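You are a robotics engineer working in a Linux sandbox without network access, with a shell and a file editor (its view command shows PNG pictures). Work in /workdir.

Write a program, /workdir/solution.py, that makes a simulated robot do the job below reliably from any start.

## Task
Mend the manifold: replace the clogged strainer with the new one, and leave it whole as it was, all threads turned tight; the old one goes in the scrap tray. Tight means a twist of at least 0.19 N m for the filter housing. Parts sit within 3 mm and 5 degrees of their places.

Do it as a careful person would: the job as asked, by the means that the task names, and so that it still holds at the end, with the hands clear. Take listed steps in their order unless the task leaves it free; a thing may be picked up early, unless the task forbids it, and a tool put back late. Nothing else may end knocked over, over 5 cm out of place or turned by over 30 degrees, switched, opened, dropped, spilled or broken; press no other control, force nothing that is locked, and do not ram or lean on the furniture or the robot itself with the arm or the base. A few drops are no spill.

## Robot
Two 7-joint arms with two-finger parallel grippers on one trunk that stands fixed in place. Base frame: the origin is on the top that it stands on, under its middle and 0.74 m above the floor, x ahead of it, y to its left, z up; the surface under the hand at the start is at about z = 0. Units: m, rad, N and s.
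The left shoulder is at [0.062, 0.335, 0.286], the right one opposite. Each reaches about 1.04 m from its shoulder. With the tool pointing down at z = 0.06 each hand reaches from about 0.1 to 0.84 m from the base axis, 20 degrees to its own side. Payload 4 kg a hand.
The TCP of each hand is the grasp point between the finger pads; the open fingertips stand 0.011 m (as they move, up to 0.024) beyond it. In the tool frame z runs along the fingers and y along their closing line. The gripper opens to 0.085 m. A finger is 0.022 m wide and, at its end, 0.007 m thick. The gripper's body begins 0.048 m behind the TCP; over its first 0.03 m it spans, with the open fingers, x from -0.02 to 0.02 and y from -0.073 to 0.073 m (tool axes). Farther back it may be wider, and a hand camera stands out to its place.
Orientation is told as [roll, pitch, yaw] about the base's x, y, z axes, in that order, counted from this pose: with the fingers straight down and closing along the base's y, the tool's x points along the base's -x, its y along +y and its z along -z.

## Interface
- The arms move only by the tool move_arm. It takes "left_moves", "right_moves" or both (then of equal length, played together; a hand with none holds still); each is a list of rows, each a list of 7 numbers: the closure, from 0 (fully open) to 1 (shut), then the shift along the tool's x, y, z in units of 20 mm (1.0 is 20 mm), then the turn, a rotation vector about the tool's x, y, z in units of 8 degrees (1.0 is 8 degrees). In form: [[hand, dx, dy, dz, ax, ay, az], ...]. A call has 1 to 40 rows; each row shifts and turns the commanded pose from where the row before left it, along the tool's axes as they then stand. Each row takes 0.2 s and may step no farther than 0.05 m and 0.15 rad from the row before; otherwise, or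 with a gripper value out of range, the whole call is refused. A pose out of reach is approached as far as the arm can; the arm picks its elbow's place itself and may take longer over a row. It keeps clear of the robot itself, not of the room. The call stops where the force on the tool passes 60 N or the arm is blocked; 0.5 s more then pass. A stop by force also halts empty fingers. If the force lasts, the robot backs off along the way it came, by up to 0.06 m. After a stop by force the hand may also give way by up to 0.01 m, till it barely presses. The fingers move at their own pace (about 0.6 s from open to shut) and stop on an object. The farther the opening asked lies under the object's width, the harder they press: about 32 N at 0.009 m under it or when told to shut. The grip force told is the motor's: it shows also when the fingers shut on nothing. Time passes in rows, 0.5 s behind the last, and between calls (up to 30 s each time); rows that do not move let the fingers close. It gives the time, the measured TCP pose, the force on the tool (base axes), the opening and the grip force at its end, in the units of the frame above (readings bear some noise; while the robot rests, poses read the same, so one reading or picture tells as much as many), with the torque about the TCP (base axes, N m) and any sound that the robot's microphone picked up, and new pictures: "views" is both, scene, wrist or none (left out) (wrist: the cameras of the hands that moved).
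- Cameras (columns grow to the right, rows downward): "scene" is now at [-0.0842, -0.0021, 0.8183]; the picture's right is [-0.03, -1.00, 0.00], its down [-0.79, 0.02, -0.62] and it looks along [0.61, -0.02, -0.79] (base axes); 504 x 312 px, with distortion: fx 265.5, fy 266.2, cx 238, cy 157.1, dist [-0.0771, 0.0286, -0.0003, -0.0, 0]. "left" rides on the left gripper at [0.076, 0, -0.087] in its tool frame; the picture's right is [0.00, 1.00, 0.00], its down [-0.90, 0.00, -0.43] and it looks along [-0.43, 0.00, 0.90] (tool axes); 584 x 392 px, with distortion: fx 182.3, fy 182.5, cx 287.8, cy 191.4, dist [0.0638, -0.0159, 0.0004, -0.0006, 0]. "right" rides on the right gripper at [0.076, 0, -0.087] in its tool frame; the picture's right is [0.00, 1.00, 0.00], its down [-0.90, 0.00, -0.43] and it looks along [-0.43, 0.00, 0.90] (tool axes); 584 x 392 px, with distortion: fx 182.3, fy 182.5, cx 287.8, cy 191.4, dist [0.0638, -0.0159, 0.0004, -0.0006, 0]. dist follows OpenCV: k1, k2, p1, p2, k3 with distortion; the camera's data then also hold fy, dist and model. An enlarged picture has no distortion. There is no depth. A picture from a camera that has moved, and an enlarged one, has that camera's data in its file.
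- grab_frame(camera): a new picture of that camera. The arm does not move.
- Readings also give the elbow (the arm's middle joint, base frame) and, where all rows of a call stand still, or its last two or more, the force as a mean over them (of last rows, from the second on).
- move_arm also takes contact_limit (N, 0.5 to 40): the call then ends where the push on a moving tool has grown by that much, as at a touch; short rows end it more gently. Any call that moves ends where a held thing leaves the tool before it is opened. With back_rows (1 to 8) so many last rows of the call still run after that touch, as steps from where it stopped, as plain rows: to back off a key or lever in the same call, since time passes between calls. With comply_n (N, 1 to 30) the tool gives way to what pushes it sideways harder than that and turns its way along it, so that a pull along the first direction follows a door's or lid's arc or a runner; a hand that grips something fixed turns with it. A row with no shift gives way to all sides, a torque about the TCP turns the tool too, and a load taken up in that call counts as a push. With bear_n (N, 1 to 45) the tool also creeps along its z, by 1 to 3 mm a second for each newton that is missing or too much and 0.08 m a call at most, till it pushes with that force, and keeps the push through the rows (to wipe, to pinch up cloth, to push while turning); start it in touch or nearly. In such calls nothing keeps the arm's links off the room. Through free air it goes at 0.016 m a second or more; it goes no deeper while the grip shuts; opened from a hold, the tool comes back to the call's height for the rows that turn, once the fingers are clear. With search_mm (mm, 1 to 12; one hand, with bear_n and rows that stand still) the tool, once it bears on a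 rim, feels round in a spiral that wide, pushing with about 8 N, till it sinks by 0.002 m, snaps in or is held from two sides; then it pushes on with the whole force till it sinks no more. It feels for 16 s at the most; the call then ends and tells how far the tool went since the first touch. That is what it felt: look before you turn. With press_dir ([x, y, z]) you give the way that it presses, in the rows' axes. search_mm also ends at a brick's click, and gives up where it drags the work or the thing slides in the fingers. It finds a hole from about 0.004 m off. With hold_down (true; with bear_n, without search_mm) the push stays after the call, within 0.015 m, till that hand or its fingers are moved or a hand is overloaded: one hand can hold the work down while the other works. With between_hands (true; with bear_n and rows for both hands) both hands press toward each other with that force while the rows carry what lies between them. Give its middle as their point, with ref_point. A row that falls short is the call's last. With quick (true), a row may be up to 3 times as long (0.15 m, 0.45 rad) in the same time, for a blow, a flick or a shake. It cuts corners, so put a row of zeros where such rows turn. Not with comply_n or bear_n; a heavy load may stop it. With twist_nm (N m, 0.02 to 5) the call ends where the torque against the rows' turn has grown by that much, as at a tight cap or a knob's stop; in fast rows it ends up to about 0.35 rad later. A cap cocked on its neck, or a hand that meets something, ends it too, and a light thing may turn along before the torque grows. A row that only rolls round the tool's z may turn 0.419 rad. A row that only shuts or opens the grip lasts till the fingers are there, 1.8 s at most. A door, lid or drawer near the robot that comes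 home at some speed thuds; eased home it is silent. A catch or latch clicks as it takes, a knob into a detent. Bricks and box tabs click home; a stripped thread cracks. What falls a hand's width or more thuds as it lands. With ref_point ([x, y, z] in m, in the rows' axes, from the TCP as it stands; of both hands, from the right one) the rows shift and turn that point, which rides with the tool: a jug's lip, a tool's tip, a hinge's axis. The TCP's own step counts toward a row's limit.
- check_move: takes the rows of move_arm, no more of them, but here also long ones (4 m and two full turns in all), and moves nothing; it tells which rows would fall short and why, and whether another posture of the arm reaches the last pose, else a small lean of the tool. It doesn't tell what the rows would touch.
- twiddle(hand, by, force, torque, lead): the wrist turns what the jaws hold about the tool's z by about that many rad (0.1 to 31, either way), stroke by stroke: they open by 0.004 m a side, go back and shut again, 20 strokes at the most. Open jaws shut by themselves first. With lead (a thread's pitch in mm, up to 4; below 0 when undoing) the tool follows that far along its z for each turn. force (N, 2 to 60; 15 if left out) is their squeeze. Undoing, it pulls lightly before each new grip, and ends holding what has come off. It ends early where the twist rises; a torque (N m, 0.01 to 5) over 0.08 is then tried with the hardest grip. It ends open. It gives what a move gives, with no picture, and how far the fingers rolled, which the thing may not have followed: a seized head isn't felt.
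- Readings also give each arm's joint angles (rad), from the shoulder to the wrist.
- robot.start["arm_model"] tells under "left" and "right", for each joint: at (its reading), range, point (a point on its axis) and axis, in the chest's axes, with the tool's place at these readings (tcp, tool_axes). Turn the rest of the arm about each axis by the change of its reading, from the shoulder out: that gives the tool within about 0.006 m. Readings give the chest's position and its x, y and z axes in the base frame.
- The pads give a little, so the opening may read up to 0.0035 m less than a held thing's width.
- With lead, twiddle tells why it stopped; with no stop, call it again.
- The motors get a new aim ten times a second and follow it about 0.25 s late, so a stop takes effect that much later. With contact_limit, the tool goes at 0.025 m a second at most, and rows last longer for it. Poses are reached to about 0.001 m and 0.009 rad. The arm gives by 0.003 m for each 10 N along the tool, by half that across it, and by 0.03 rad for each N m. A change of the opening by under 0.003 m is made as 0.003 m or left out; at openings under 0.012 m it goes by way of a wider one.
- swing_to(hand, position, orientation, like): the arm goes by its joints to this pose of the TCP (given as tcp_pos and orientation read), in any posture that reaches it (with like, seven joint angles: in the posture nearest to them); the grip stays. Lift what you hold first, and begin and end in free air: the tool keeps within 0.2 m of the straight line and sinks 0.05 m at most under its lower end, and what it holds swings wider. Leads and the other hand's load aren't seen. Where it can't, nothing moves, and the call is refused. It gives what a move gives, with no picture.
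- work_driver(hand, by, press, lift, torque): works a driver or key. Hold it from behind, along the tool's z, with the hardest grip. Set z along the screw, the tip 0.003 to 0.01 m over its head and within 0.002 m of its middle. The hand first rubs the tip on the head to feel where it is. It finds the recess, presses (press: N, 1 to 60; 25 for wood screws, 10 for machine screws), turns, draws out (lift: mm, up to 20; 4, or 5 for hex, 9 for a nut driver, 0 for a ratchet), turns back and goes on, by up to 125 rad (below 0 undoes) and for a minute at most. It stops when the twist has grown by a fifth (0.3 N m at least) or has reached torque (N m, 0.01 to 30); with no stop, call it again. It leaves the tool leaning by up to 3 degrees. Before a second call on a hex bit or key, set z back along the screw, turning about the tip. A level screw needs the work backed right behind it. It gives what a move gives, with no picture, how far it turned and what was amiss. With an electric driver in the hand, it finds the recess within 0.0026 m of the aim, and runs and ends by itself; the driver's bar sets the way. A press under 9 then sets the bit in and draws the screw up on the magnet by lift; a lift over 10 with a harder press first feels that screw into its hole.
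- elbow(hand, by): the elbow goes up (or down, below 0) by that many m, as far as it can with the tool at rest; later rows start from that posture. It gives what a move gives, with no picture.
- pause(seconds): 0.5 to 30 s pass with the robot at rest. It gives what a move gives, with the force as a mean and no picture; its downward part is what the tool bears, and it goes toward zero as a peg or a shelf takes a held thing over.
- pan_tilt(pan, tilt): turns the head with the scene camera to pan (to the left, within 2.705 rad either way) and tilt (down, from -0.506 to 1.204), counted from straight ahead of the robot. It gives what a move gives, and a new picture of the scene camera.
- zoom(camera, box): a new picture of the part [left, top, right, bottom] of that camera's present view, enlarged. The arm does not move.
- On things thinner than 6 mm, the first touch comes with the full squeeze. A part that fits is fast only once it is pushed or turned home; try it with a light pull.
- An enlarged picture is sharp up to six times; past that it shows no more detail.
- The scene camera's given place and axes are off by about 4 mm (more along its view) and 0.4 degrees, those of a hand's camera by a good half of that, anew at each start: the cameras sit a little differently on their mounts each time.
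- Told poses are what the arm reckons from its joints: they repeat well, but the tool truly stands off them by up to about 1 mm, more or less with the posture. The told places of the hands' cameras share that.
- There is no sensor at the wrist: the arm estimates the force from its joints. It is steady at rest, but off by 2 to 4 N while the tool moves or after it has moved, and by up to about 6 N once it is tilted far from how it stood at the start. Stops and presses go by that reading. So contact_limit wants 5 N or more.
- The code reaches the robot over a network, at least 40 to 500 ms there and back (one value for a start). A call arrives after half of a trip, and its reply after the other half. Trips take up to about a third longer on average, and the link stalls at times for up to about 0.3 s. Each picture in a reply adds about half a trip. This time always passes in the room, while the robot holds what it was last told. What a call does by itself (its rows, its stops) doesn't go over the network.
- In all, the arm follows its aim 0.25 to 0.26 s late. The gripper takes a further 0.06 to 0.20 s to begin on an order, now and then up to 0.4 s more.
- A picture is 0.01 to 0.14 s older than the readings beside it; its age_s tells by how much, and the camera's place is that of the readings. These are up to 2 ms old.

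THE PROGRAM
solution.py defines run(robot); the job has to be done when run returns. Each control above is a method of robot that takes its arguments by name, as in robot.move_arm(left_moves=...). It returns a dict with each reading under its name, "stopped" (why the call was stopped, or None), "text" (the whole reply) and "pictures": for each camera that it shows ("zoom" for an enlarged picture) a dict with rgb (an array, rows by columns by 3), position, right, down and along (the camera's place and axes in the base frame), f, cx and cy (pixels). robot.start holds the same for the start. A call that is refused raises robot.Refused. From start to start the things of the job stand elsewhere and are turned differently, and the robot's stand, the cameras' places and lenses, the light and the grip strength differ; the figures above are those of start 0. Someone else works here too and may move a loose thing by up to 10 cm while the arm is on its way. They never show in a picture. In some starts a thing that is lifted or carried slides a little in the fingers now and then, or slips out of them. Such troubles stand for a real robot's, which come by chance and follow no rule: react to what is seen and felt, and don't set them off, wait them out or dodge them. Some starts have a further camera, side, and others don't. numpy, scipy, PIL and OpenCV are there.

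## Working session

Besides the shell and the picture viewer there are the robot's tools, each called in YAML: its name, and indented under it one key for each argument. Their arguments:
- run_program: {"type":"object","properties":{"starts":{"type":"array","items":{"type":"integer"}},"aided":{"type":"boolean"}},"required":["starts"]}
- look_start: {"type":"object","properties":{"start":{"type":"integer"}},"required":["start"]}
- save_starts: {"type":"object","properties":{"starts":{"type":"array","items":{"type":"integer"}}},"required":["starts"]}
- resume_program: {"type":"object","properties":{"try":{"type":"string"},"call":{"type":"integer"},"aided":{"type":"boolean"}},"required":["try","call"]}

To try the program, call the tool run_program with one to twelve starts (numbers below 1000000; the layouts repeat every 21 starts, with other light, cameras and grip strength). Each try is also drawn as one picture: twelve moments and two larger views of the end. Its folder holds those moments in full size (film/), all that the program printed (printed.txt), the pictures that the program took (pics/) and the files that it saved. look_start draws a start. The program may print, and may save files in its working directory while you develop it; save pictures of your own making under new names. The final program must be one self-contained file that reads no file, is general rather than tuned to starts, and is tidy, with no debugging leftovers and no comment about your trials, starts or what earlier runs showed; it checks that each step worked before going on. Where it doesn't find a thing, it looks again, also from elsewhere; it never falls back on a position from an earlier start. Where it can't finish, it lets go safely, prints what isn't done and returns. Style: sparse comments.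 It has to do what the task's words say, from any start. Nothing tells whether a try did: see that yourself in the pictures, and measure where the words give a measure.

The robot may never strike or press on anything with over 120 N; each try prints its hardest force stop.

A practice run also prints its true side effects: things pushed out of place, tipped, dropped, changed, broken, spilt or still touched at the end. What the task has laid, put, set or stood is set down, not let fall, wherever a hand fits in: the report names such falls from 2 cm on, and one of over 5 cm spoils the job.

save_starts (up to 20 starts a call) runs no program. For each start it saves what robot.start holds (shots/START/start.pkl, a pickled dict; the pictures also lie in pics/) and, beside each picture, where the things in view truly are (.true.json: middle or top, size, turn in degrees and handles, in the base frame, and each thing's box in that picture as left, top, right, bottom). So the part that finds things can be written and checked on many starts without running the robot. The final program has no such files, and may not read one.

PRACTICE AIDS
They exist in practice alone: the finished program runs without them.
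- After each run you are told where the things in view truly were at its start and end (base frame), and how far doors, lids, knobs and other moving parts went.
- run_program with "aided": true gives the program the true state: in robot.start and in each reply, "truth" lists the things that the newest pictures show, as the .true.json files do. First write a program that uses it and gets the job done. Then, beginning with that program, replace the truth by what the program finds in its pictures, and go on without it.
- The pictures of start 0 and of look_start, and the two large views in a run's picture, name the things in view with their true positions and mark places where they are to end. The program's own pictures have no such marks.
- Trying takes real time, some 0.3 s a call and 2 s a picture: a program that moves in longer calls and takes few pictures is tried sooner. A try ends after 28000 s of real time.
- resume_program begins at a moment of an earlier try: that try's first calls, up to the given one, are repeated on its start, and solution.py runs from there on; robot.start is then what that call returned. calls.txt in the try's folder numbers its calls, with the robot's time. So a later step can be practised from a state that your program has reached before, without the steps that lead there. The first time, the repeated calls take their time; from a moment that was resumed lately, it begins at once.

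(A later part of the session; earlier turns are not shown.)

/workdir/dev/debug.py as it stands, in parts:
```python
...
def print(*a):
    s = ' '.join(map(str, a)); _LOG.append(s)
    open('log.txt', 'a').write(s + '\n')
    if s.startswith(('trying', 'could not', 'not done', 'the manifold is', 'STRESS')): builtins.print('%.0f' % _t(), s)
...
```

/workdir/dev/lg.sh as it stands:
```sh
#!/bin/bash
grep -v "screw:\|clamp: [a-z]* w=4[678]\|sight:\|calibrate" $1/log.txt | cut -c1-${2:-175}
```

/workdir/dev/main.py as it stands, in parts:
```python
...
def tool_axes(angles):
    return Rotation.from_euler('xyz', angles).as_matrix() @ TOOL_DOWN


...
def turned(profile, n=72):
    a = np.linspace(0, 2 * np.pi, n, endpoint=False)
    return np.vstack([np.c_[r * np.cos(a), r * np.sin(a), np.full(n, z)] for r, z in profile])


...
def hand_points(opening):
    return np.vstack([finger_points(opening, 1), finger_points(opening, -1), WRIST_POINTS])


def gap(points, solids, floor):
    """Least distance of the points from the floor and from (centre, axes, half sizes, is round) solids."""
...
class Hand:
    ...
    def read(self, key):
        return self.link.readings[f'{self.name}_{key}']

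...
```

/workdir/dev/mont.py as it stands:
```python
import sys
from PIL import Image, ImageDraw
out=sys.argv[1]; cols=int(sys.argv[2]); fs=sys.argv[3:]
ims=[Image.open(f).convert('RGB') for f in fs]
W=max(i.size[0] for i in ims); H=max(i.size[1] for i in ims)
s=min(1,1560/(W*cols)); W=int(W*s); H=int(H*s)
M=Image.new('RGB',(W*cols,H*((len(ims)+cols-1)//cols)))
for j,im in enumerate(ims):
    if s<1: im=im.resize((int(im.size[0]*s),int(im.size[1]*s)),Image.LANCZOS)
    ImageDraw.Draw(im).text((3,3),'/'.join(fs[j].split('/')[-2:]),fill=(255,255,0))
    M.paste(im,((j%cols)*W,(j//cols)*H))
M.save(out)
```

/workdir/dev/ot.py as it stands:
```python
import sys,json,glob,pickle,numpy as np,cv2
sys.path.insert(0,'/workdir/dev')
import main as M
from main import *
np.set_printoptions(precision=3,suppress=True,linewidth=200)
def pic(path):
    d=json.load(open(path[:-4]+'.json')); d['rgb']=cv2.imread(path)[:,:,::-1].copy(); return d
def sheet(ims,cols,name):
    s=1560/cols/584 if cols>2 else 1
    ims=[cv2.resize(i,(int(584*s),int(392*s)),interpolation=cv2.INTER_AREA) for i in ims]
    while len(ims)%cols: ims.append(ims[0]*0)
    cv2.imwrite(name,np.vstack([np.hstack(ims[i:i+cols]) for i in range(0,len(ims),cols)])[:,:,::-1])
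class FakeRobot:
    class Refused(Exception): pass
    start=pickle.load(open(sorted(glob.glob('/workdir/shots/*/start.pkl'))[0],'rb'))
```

View /workdir/m0.png

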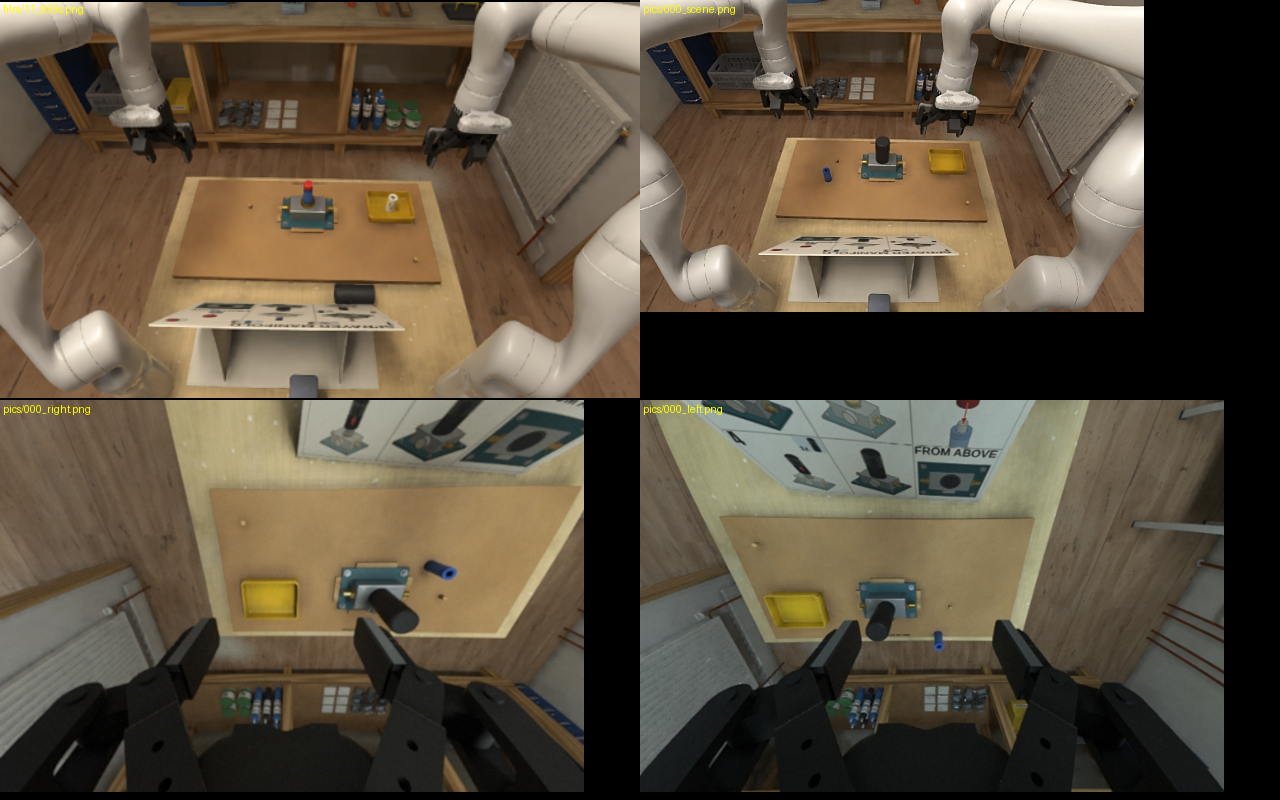

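```bash
cd /workdir; for s in 2 4; do echo "=== $s"; dev/lg.sh runs/019_start$s 170 | grep -v "twist\|glide: stop" | grep -B7 -A5 "found no flat\|housing slipped" | cut -c1-165; done | head -120
```

```text
=== 2
 304.2 confirm: True retainer c=[ 428.2 -270.5   30. ] ax=[0.26, -0.97, 0.0] q=0.98 #30 | err [0.2 1.5 0. ] tilt 90
 309.9 clamp: right w=23.5 gf=34 load=[ 0.1 -0.  23. ] F=[1.0, 1.5, -1.0]
 312.4 check_hold: ok last fit [ 0.6  0.8 22.8] tilt 35.2 model [ 0.1 -0.  23. ] q=1.06 #31 | err [ 0.1  1.2 -0.4] tilt 90
 316.6 check_hold: SLID last fit [ 1.3  0.6 22.3] tilt 35.2 model [ 1.3  0.  22.3] q=1.01 #32 | err [-0.1  0.6 -0.9] tilt 0
 317.7 check_hold: ok last fit [ 1.7  0.3 22.3] tilt 35.2 model [ 1.3  0.  22.3] q=0.96 #33 | err [ 0.   0.5 -0.6] tilt 0
 325.1 feel: True pos [ 426.4 -259.5   80.5] foot 53.0 F=[4.2, -1.6, 3.2] snd=pop
 325.1 check_hold: ok last fit [ 0.6  0.1 22.2] tilt 35.2 model [ 1.3  0.  22.3] q=1.00 #34 | err [ 0.4  1.5 -1.7] tilt 1
trying again: the retainer found no flat ground
 327.3 check_hold: ok last fit [ 1.5  0.5 22.3] tilt 35.2 model [ 1.3  0.  22.3] q=1.00 #35 | err [-0.4  1.2 -0.7] tilt 1
 328.9 check_hold: ok last fit [ 1.5  0.5 22.5] tilt 35.2 model [ 1.3  0.  22.3] q=0.93 #36 | err [-0.1  0.1 -1.2] tilt 1
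 336.6 feel: True pos [ 396.3 -208.4   46.6] foot 19.6 F=[0.0, -1.5, 5.0] snd=pop
 350.2 study: True retainer c=[ 400.  -222.2   21.8] ax=[-0.05, -0.04, 1.0] guess [ 399.5 -220.    30. ] q=0.75 #38 | err [ 1.   0.8 -4.2] tilt 0
done: take off the retainer
=== 4
 394.9 feel: True pos [530.6   0.5 176.5] foot None F=[-0.9, -2.4, 0.9] snd=pop
 397.1 play: BEAR {'bear_n': 22} [530.5   0.6 175.3] F=[-6.8, -7.0, 21.7] snd=popsnap None
 401.9 confirm: True retainer c=[531.4   0.8 143. ] ax=[0.0, 0.0, 1.0] q=1.00 #47 | err [ 1.4  0.8 -1. ] tilt 0
done: press the retainer home
 406.0 study: True housing c=[390.6 -58.5  66. ] ax=[0.0, -0.0, 1.0] guess [389.9 -58.9  42.2] q=0.95 #49 | err [1.6 0.5 0. ] tilt 0
 406.0 best_grip: tcp [390.6 -58.5  93.9] ang [0. 0. 0.] w 48 m 26
 411.0 confirm: True housing c=[389.7 -58.8  66. ] ax=[0.0, 0.0, 1.0] q=0.93 #50 | err [0.7 0.2 0. ] tilt 0
trying again: the housing slipped out of the fingers
 428.0 study: False housing c=[389.7 -58.4  66. ] ax=[-0.0, -0.0, 1.0] guess [389.7 -58.4  42.2] q=0.93 #50
 434.3 study: True housing c=[391.3 -56.6  66. ] ax=[0.0, -0.0, 1.0] guess [382.8 -46.3  42.2] q=0.94 #52 | err [1.3 1.4 0. ] tilt 0
 434.3 best_grip: tcp [391.3 -56.6  93.9] ang [0. 0. 0.] w 48 m 26
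 439.5 confirm: True housing c=[390.5 -56.9  66. ] ax=[0.0, 0.0, 1.0] q=0.92 #53 | err [0.5 1.1 0. ] tilt 0
STRESS drop housing [390.3 -56.4 171. ]
trying again: the housing slipped out of the fingers
 464.1 study: True housing c=[391.3 -55.9  66. ] ax=[0.0, -0.0, 1.0] guess [390.3 -56.4  42.2] q=0.95 #55 | err [1.3 1.1 0. ] tilt 0
 464.1 best_grip: tcp [391.3 -55.9  93.9] ang [0. 0. 0.] w 48 m 26
 469.4 confirm: True housing c=[390.5 -56.   66. ] ax=[0.0, 0.0, 1.0] q=0.91 #56 | err [0.5 1.  0. ] tilt 0
 480.6 check_hold: ok last fit [-0.   0.3 28.1] tilt 0.0 model [-0.1 -0.  26.1] q=1.02 #57 | err [1.8 0.2 0.2] tilt 0
 483.1 check_hold: ok last fit [ 0.   0.2 27.6] tilt -0.1 model [-0.1 -0.  26.1] q=0.90 #58 | err [1.4 0.3 0.4] tilt 0
```

```bash
cd /workdir; for s in 2 4 5 10 11 13; do echo "=== $s"; python - <<E
import re
L=open('runs/019_start$s/log.txt').read().split('\n')
i=max(k for k,l in enumerate(L) if 'press the retainer' in l)
out=[]
for l in L[i:]:
    m=re.search(r'glide: twist (\S+) lag (\S+)',l)
    if m: out.append(m[1]); continue
    if 'screw:' in l:
        m=re.search(r'screw: (\S+) (\S+) yaw (\S+) pos \[(.*?)\].*Tz=(\S+)',l); out.append('\nscrew %s yaw %s z %s T %s:'%(m[1],m[3],m[4].split()[-1],m[5]))
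    elif 'clamp' in l: out.append('|gf'+re.search(r'gf=(\d+)',l)[1])
    elif 'snug' in l: out.append(l.split(':')[-1])
print(' '.join(out))
E
done
```

```text
=== 2
|gf34 |gf34 
screw False yaw -3.44 z 149.9 T 0.09: |gf34 
screw True yaw -0.89 z 149.6 T 0.09: -0.06 0.05 0.14 -0.01 -0.01 -0.02 0.01 0.00 -0.02 0.01 -0.08 -0.06 |gf33 -0.01 0.05 0.01 0.06 0.06 0.05 0.15 0.12 0.06 0.03 0.07 0.15 0.14 0.11 0.00 0.06 -0.04  False |gf34 
screw False yaw -3.44 z 147.1 T 0.08: |gf34 
screw False yaw -3.44 z 145.6 T 0.03: |gf34 
screw False yaw -3.44 z 143.4 T 0.11: |gf34 
screw False yaw -3.44 z 142.6 T 0.00: |gf34 
screw True yaw -1.85 z 142.4 T -0.12: -0.07 -0.16 -0.06 -0.14 0.03 0.02 0.00 0.03 0.01 0.05 0.00 -0.18 |gf34 0.05 0.17 0.23 0.15 0.18 0.24 0.30 0.20 0.22 0.34 0.49 0.63 0.53  True
=== 4
|gf30 |gf30 |gf30 |gf30 
screw False yaw -3.44 z 150.7 T 0.10: |gf30 
screw False yaw -3.44 z 148.9 T 0.06: |gf30 
screw False yaw -3.45 z 147.2 T 0.09: |gf30 
screw False yaw -3.44 z 145.5 T 0.13: |gf30 
screw False yaw -3.44 z 144.1 T -0.04: |gf30 
screw True yaw -1.01 z 143.7 T 0.05: -0.11 -0.28 -0.13 0.03 -0.02 -0.08 -0.11 -0.12 -0.17 -0.10 -0.15 0.09 |gf30 0.04 0.05 0.14 0.18 0.17 0.03 0.09 0.09 -0.01 -0.06 -0.11 -0.10 -0.18  False |gf30 
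screw True yaw -2.17 z 143.2 T -0.10: -0.14 -0.03 0.00 0.04 -0.02 -0.14 0.01 -0.07 -0.16 -0.18 -0.27 -0.10 |gf30 0.15 0.17 0.25 0.25 0.23 0.40 0.43 0.21 0.33 0.11 0.09 -0.06 0.22 0.54 0.72  True
=== 5
|gf28 |gf28 
screw False yaw -3.44 z 149.9 T 0.15: |gf28 
screw False yaw -3.45 z 147.6 T 0.25: |gf28 
screw False yaw -3.44 z 146. T 0.22: |gf28 
screw True yaw -1.10 z 145.7 T 0.12: 0.16 0.06 0.16 0.04 0.06 0.00 0.06 0.07 0.16 0.11 0.09 0.08 |gf28 0.17 0.17 0.18 0.15 0.12 0.11 0.08 0.08 0.09 0.13 0.12 0.14  False |gf28 
screw False yaw -3.44 z 143.4 T 0.28: |gf28 
screw False yaw -3.44 z 141.9 T 0.14: |gf28 
screw True yaw -2.08 z 142. T -0.10: 0.07 -0.01 -0.08 0.01 0.04 0.11 0.09 0.01 0.24 0.10 0.06 0.00 |gf28 0.43 0.37 0.44 0.38 0.46 0.37 0.37 0.38 0.21 0.17 0.54 0.60 0.52 0.45 0.40  True
=== 10
|gf25 |gf24 
screw False yaw -3.44 z 148.7 T 0.08: |gf25 
screw False yaw -3.44 z 147.8 T 0.05: |gf24 
screw True yaw -0.75 z 147.3 T 0.04: -0.29 -0.19 -0.21 -0.19 0.07 0.06 -0.15 -0.03 -0.09 -0.09 -0.09 0.07 |gf25 -0.21 0.16 -0.15 -0.07 0.14 0.31 -0.02 -0.08 0.03 -0.14 0.07 0.10 -0.12  False |gf25 
screw True yaw -2.06 z 146.2 T -0.09: 0.02 -0.15 -0.16 -0.11 0.00 -0.02 -0.01 -0.20 -0.21 0.00 -0.15 -0.04 |gf25 0.01 -0.13 -0.14 -0.16 -0.13 -0.22 -0.01 0.03 -0.17 -0.01 0.01 0.02  False |gf25 
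screw True yaw -1.54 z 145.2 T -0.03: -0.21 -0.02 0.13 0.02 -0.01 -0.19 -0.17 0.01 -0.19 -0.19 -0.12 -0.14 |gf24 0.04 -0.12 -0.09 0.00 0.07 0.12 0.04 0.07 0.03 0.03 -0.08 -0.04 0.05 -0.14  False |gf25 
screw True yaw -0.59 z 144.4 T -0.12: -0.07 -0.13 -0.06 0.11 -0.21 -0.17 -0.04 0.11 0.02 -0.15 -0.10 -0.11 |gf25 -0.10 -0.19 0.13 0.10 0.14 0.00 -0.11 0.18 -0.13 -0.28 -0.18 -0.07  False |gf25 
screw False yaw -3.44 z 143.1 T -0.08: |gf25 
screw False yaw -3.44 z 141.5 T -0.03: -0.08 -0.12 -0.14 -0.03 -0.23 -0.19 0.11 -0.05 -0.22 -0.09 -0.04 -0.23 |gf25 0.00 -0.13 -0.09 0.06 0.10 0.12 0.08 -0.01 0.08 0.12 0.26 0.14 0.43 0.30 0.36 -0.09 -0.02 -0.12 0.03 0.33 0.52  True
=== 11
|gf38 |gf39 |gf39 
screw False yaw -3.44 z 149.5 T 0.18: |gf39 
screw False yaw -3.44 z 148.8 T 0.20: |gf39 
screw False yaw -3.44 z 148.3 T 0.25: |gf38 
screw False yaw -3.45 z 146.9 T 0.18: |gf39 
screw False yaw -3.44 z 145.3 T 0.15: |gf39 
screw True yaw -3.28 z 144.6 T 0.07: 0.04 -0.01 0.10 0.13 0.00 0.07 0.18 0.00 0.12 0.13 0.14 0.06 |gf39 0.43 0.36 0.47 0.51 0.46 0.50 0.76 1.02  True
=== 13
|gf27 |gf27 
screw True yaw -0.64 z 151.7 T -0.02: 0.00 0.18 -0.08 -0.17 0.04 -0.11 0.00 -0.05 -0.01 -0.13 -0.09 -0.18 |gf27 0.03 0.12 0.12 -0.01 0.00 -0.03 -0.11 -0.04 0.07 -0.09 -0.11 -0.05  False |gf27 
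screw False yaw -3.45 z 149.7 T -0.07: |gf27 
screw True yaw -0.64 z 149.5 T 0.08: -0.05 -0.22 -0.03 -0.04 -0.15 -0.12 -0.14 -0.08 -0.27 -0.15 -0.14 -0.09 |gf27 -0.12 -0.06 -0.06 -0.15 -0.01 0.00 -0.10 -0.06 -0.16 -0.02 -0.06 0.02  False |gf27 
screw False yaw -3.43 z 147.4 T -0.14: |gf27 
screw False yaw -3.44 z 146. T -0.02: |gf27 
screw True yaw -0.52 z 145.8 T -0.02: 0.16 -0.13 0.12 -0.03 -0.19 -0.29 -0.07 -0.29 -0.20 -0.04 -0.16 -0.31 |gf27 0.05 -0.06 -0.03 0.09 -0.01 0.06 -0.03 0.01 -0.19 -0.12 -0.07 -0.02  False |gf26 
screw False yaw -3.44 z 143.7 T 0.02: |gf27 
screw False yaw -3.44 z 143. T 0.04: |gf27 
screw True yaw -1.02 z 142. T -0.22: -0.05 -0.02 -0.10 -0.04 -0.19 -0.22 -0.16 -0.04 -0.02 -0.13 -0.07 0.00 |gf27 0.23 0.35 0.20 0.41 0.36 0.22 0.28 0.21 0.19 0.38 0.62 0.62  True
```

```bash
cd /workdir; R=runs/019_start2; python dev/mont.py m0.png 3 $R/d030* $R/d033* $R/d034* $R/d036* $R/d037* $R/d038*; grep -A12 "^ 317.7" $R/log.txt | cut -c1-150
```

```text
 317.7 check_hold: ok last fit [ 1.7  0.3 22.3] tilt 35.2 model [ 1.3  0.  22.3] q=0.96 #33 | err [ 0.   0.5 -0.6] tilt 0
 321.7 glide: stop pos [ 425.3 -260.4   83.1] F=[-0.1, -1.1, -0.5]
 322.8 glide: stop pos [ 425.8 -259.5   82.2] F=[0.0, -1.1, -0.8]
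 324.0 glide: stop pos [ 426.1 -259.5   80.9] F=[0.9, -1.4, 3.1]
 325.1 glide: stop pos [ 426.4 -259.5   80.5] F=[4.2, -1.6, 3.2]
 325.1 feel: True pos [ 426.4 -259.5   80.5] foot 53.0 F=[4.2, -1.6, 3.2] snd=pop
 325.1 check_hold: ok last fit [ 0.6  0.1 22.2] tilt 35.2 model [ 1.3  0.  22.3] q=1.00 #34 | err [ 0.4  1.5 -1.7] tilt 1
trying again: the retainer found no flat ground
 327.3 check_hold: ok last fit [ 1.5  0.5 22.3] tilt 35.2 model [ 1.3  0.  22.3] q=1.00 #35 | err [-0.4  1.2 -0.7] tilt 1
 328.9 check_hold: ok last fit [ 1.5  0.5 22.5] tilt 35.2 model [ 1.3  0.  22.3] q=0.93 #36 | err [-0.1  0.1 -1.2] tilt 1
 335.5 glide: stop pos [ 396.3 -208.6   47. ] F=[0.2, -1.0, -0.4]
 336.6 glide: stop pos [ 396.3 -208.4   46.6] F=[0.0, -1.5, 5.0]
 336.6 feel: True pos [ 396.3 -208.4   46.6] foot 19.6 F=[0.0, -1.5, 5.0] snd=pop
```

View /workdir/m0.png

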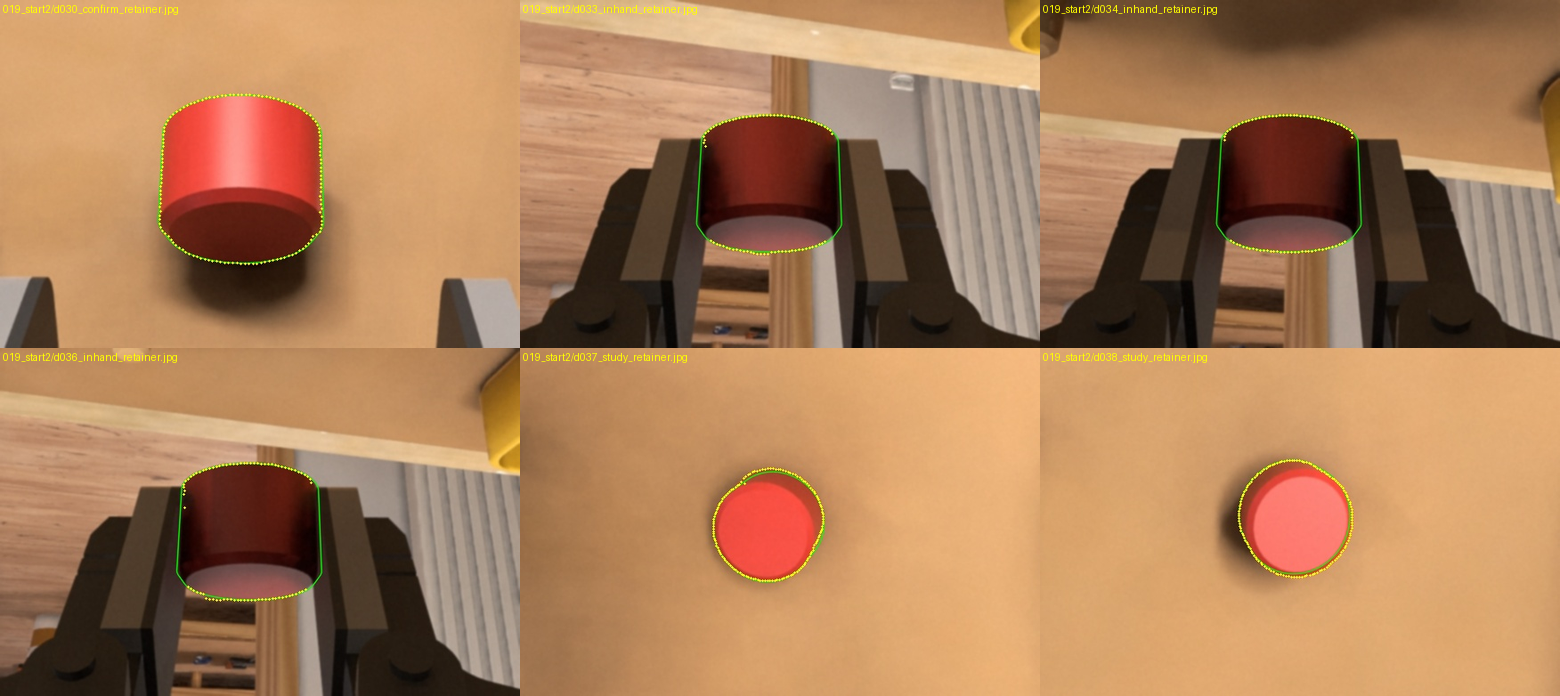

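```bash
cd /workdir; R=runs/019_start2; grep "housing" $R/log.txt | grep "study\|confirm" | cut -c1-150; grep "best_grip\|sight" $R/log.txt | cut -c1-120| head; ls $R/film; grep -n "32[0-9]\.[0-9] s" $R/calls.txt | head -3; python dev/mont.py m0.png 2 $R/film/0[67]*
```

```text
  59.8 study: True housing c=[530.3   1.7 114. ] ax=[0.0, -0.0, 1.0] guess [529.9   1.5 114. ] q=0.89 #12 | err [0.3 1.7 0. ] tilt 0
  68.3 confirm: True housing c=[529.7   1.7 114. ] ax=[0.0, 0.0, 1.0] q=0.89 #13 | err [-0.3  1.7  0. ] tilt 0
 210.3 confirm: True housing c=[ 399.3 -101.    66. ] ax=[0.0, 0.0, 1.0] q=1.00 #16 | err [0.3 1.  0. ] tilt 0
 519.5 study: True housing c=[ 403.9 -100.5   66. ] ax=[0.0, -0.0, 1.0] guess [ 399.3 -101.    42.2] q=0.84 #68 | err [0.9 1.5 0. ] tilt 0
 524.3 confirm: True housing c=[ 403.5 -100.7   66. ] ax=[0.0, 0.0, 1.0] q=0.94 #69 | err [0.5 1.3 0. ] tilt 0
 764.5 confirm: True housing c=[529.4   1.2 114.3] ax=[0.0, 0.0, 1.0] q=0.86 #74 | err [-0.6  1.2  0.3] tilt 0
   4.3 sight: True manifold c=[528.4   0.7  26. ] ax=[0.0, 0.0, 1.0] yaw -0
  24.8 sight: True manifold c=[529.8  -2.2  26. ] ax=[0.0, 0.0, 1.0] yaw -0
  42.9 sight: True scrap tray c=[ 546.1 -236.3   48. ] ax=[0.0, 0.0, 1.0] yaw -0
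 212.4 best_grip: tcp [530.2   1.6 161.2] ang [0. 0. 0.] w 24 m 26
 240.6 best_grip: tcp [ 396.6 -259.1   43.3] ang [0.  0.  8.4] w 24 m 26
 254.8 best_grip: tcp [ 395.8 -259.3   44.7] ang [ 0.   0.  11.6] w 24 m 26
 353.9 best_grip: tcp [529.9   1.7 133.6] ang [0. 0. 0.] w 26 m 26
 379.8 best_grip: tcp [ 563.9 -143.9   44.8] ang [  0.    0.  -89.9] w 26 m 26
 398.6 sight: True scrap tray c=[ 551.1 -233.8   48. ] ax=[0.0, 0.0, 1.0] yaw 1
 421.6 best_grip: tcp [533.5 249.7  71.6] ang [0. 0. 0.] w 26 m 26
00_0s.png
01_28s.png
02_73s.png
03_99s.png
04_129s.png
05_187s.png
06_239s.png
07_336s.png
08_415s.png
09_512s.png
10_710s.png
11_770s.png
191:191 321.7 s move_arm
192:192 322.8 s move_arm
193:193 324.0 s move_arm
```

View /workdir/m0.png

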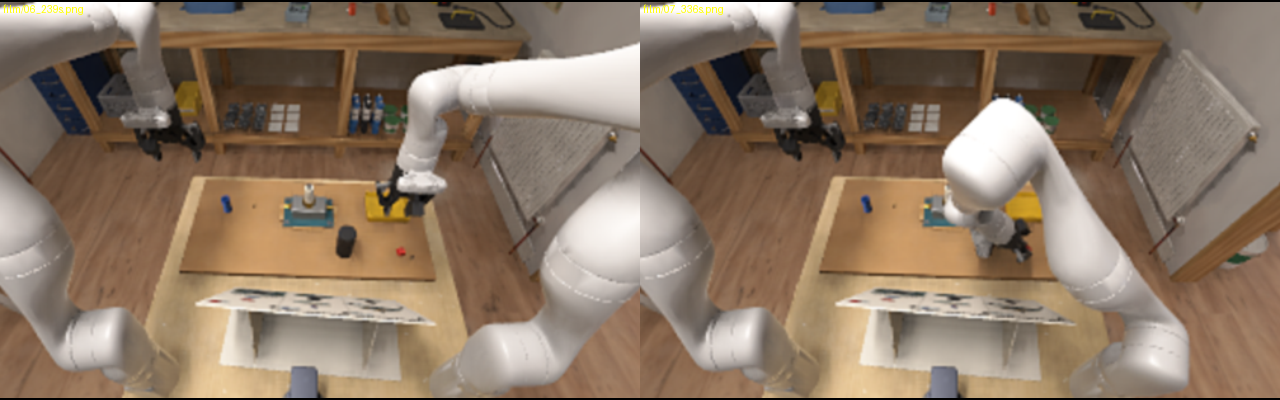

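```bash
cd /workdir; cat > dev/v5.py <<'E'
from ot import *
import re
L=open('/workdir/runs/019_start2/log.txt').read().split('\n')
for l in L:
    if re.match(r' (28[5-9]|29\d|30\d)\.',l) and ('study' in l or 'confirm' in l): print(l[:130])
for tcp in ([.4253,-.2604,.0831],[.4264,-.2595,.0805],[.3963,-.2084,.0466]):
    R=tool_axes([0,np.radians(-35),np.radians(-75)])
    rim=np.array([.399,-.102,.114])+turned([(0.022,0)],8)
    print(((rim-tcp)@R*1000).round().astype(int).tolist())
    print(gap(tcp+hand_points(.024)@R.T,[(np.array([.399,-.102,.066]),np.eye(3),[.0242,.0242,.048],True)],0))
E
cd dev; python v5.py; python - <<'E'
import json
print(open('/workdir/runs/019_start2/calls.txt').read().split('\n')[188:200])
E
ls /workdir/runs/019_start2/pics | sed -n 225,240p
```

```text
 294.9 study: True retainer c=[ 428.7 -270.7   30. ] ax=[0.26, -0.97, 0.0] guess [ 430.6 -270.1   30. ] q=0.88 #29 | err [0.7 1.3 
 304.2 confirm: True retainer c=[ 428.2 -270.5   30. ] ax=[0.26, -0.97, 0.0] q=0.98 #30 | err [0.2 1.5 0. ] tilt 90
[[109, 37, -114], [122, 35, -123], [131, 21, -129], [129, 5, -128], [118, -6, -120], [104, -3, -111], [96, 10, -105], [98, 27, -106]]
0.0035698105457376422
[[107, 36, -116], [120, 33, -125], [129, 20, -131], [127, 3, -130], [116, -7, -122], [102, -5, -112], [94, 9, -107], [96, 25, -108]]
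0.000969810545737651
[[40, 51, -110], [54, 49, -120], [62, 36, -126], [61, 19, -125], [50, 9, -117], [36, 11, -107], [28, 24, -102], [29, 41, -103]]
-0.01985555088646838
['189 317.7 s move_arm', '190 317.8 s zoom', '191 321.7 s move_arm', '192 322.8 s move_arm', '193 324.0 s move_arm', '194 325.1 s move_arm', '195 325.2 s zoom', '196 327.3 s move_arm', '197 327.5 s zoom', '198 328.9 s move_arm', '199 329.0 s zoom', '200 335.5 s move_arm']
```

```bash
cd /workdir; python - <<'E'
import cv2,numpy as np
ims=[cv2.imread(f'runs/019_start2/film/{n}.png') for n in ('07_336s','08_415s')]
print(ims[0].shape)
h,w=ims[0].shape[:2]
cv2.imwrite('m0.png',np.hstack([cv2.resize(i[int(h*.35):int(h*.75),int(w*.4):int(w*.75)],(700,500),interpolation=cv2.INTER_CUBIC) for i in ims]))
E
cat runs/019_start2/printed.txt | tail -12 | cut -c1-250
```

```text
(400, 640, 3)
0 STRESS plan {'retainer': 0.04848602129075351, 'clogged strainer': 0.2508912336820994}
226 STRESS drop retainer [517.  -25.4 173.4]
229 trying again: the retainer slipped out of the fingers
246 trying again: the retainer is not where it was
325 trying again: the retainer found no flat ground
371 STRESS drop clogged strainer [ 563.1 -173.1  192.3]
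374 trying again: the clogged strainer slipped out of the fingers
770 the manifold is mended
```

View /workdir/m0.png

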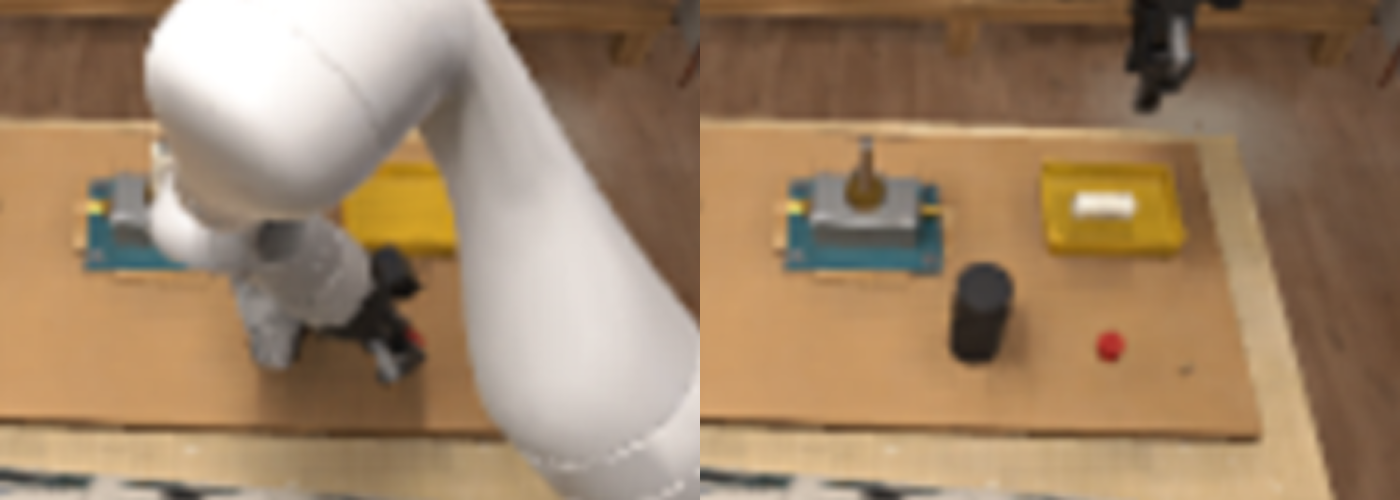

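```bash
cd /workdir; dev/lg.sh runs/019_start2 170 | awk '$1>226 && $1<296' | grep -v "glide\|twist" | cut -c1-160; R=runs/019_start2; python dev/mont.py m0.png 4 $R/d02[0-7]*
```

```text
 234.6 study: False retainer c=[517.  -25.4 173.4] ax=[-0.0, 0.0, 1.0] guess [517.  -25.4  30. ] q=1.06 #19
 240.6 study: True retainer c=[ 396.6 -259.1   28.6] ax=[-0.91, -0.13, -0.4] guess [ 393.3 -258.3   30. ] q=0.75 #21 | err [ 2.6  1.9 -1.4] tilt 90
 240.6 best_grip: tcp [ 396.6 -259.1   43.3] ang [0.  0.  8.4] w 24 m 26
 246.4 confirm: False retainer c=[ 396.6 -259.1   28.6] ax=[-0.91, -0.13, -0.4] q=0.46 #22 | err [ 2.6  1.9 -1.4] tilt 90
 254.8 study: True retainer c=[ 395.8 -259.3   30. ] ax=[-0.98, -0.2, 0.0] guess [ 396.6 -259.1   30. ] q=0.94 #24 | err [1.8 1.7 0. ] tilt 90
 254.8 best_grip: tcp [ 395.8 -259.3   44.7] ang [ 0.   0.  11.6] w 24 m 26
 261.0 confirm: True retainer c=[ 394.6 -259.6   30. ] ax=[-0.98, -0.19, 0.0] q=0.94 #25 | err [0.6 1.4 0. ] tilt 90
 266.1 clamp: right w=23.2 gf=34 load=[-0.3  0.  14.4] F=[-0.3, 0.9, -0.2]
 267.6 check_hold: ok last fit [-1.3  0.8 15.1] tilt -89.9 model [-0.3  0.  14.4] q=1.03 #26 | err [ 0.2  0.4 -1.1] tilt 90
 278.4 check_hold: ok last fit [-1.5 -0.3 15.3] tilt -89.9 model [-0.3  0.  14.4] q=1.01 #27 | err [ 0.9  0.6 -1. ] tilt 90
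 282.3 feel: True pos [ 430.7 -270.4   43.2] foot 16.8 F=[0.8, 1.3, 0.0] snd=pop
 294.9 study: True retainer c=[ 428.7 -270.7   30. ] ax=[0.26, -0.97, 0.0] guess [ 430.6 -270.1   30. ] q=0.88 #29 | err [0.7 1.3 0. ] tilt 90
```

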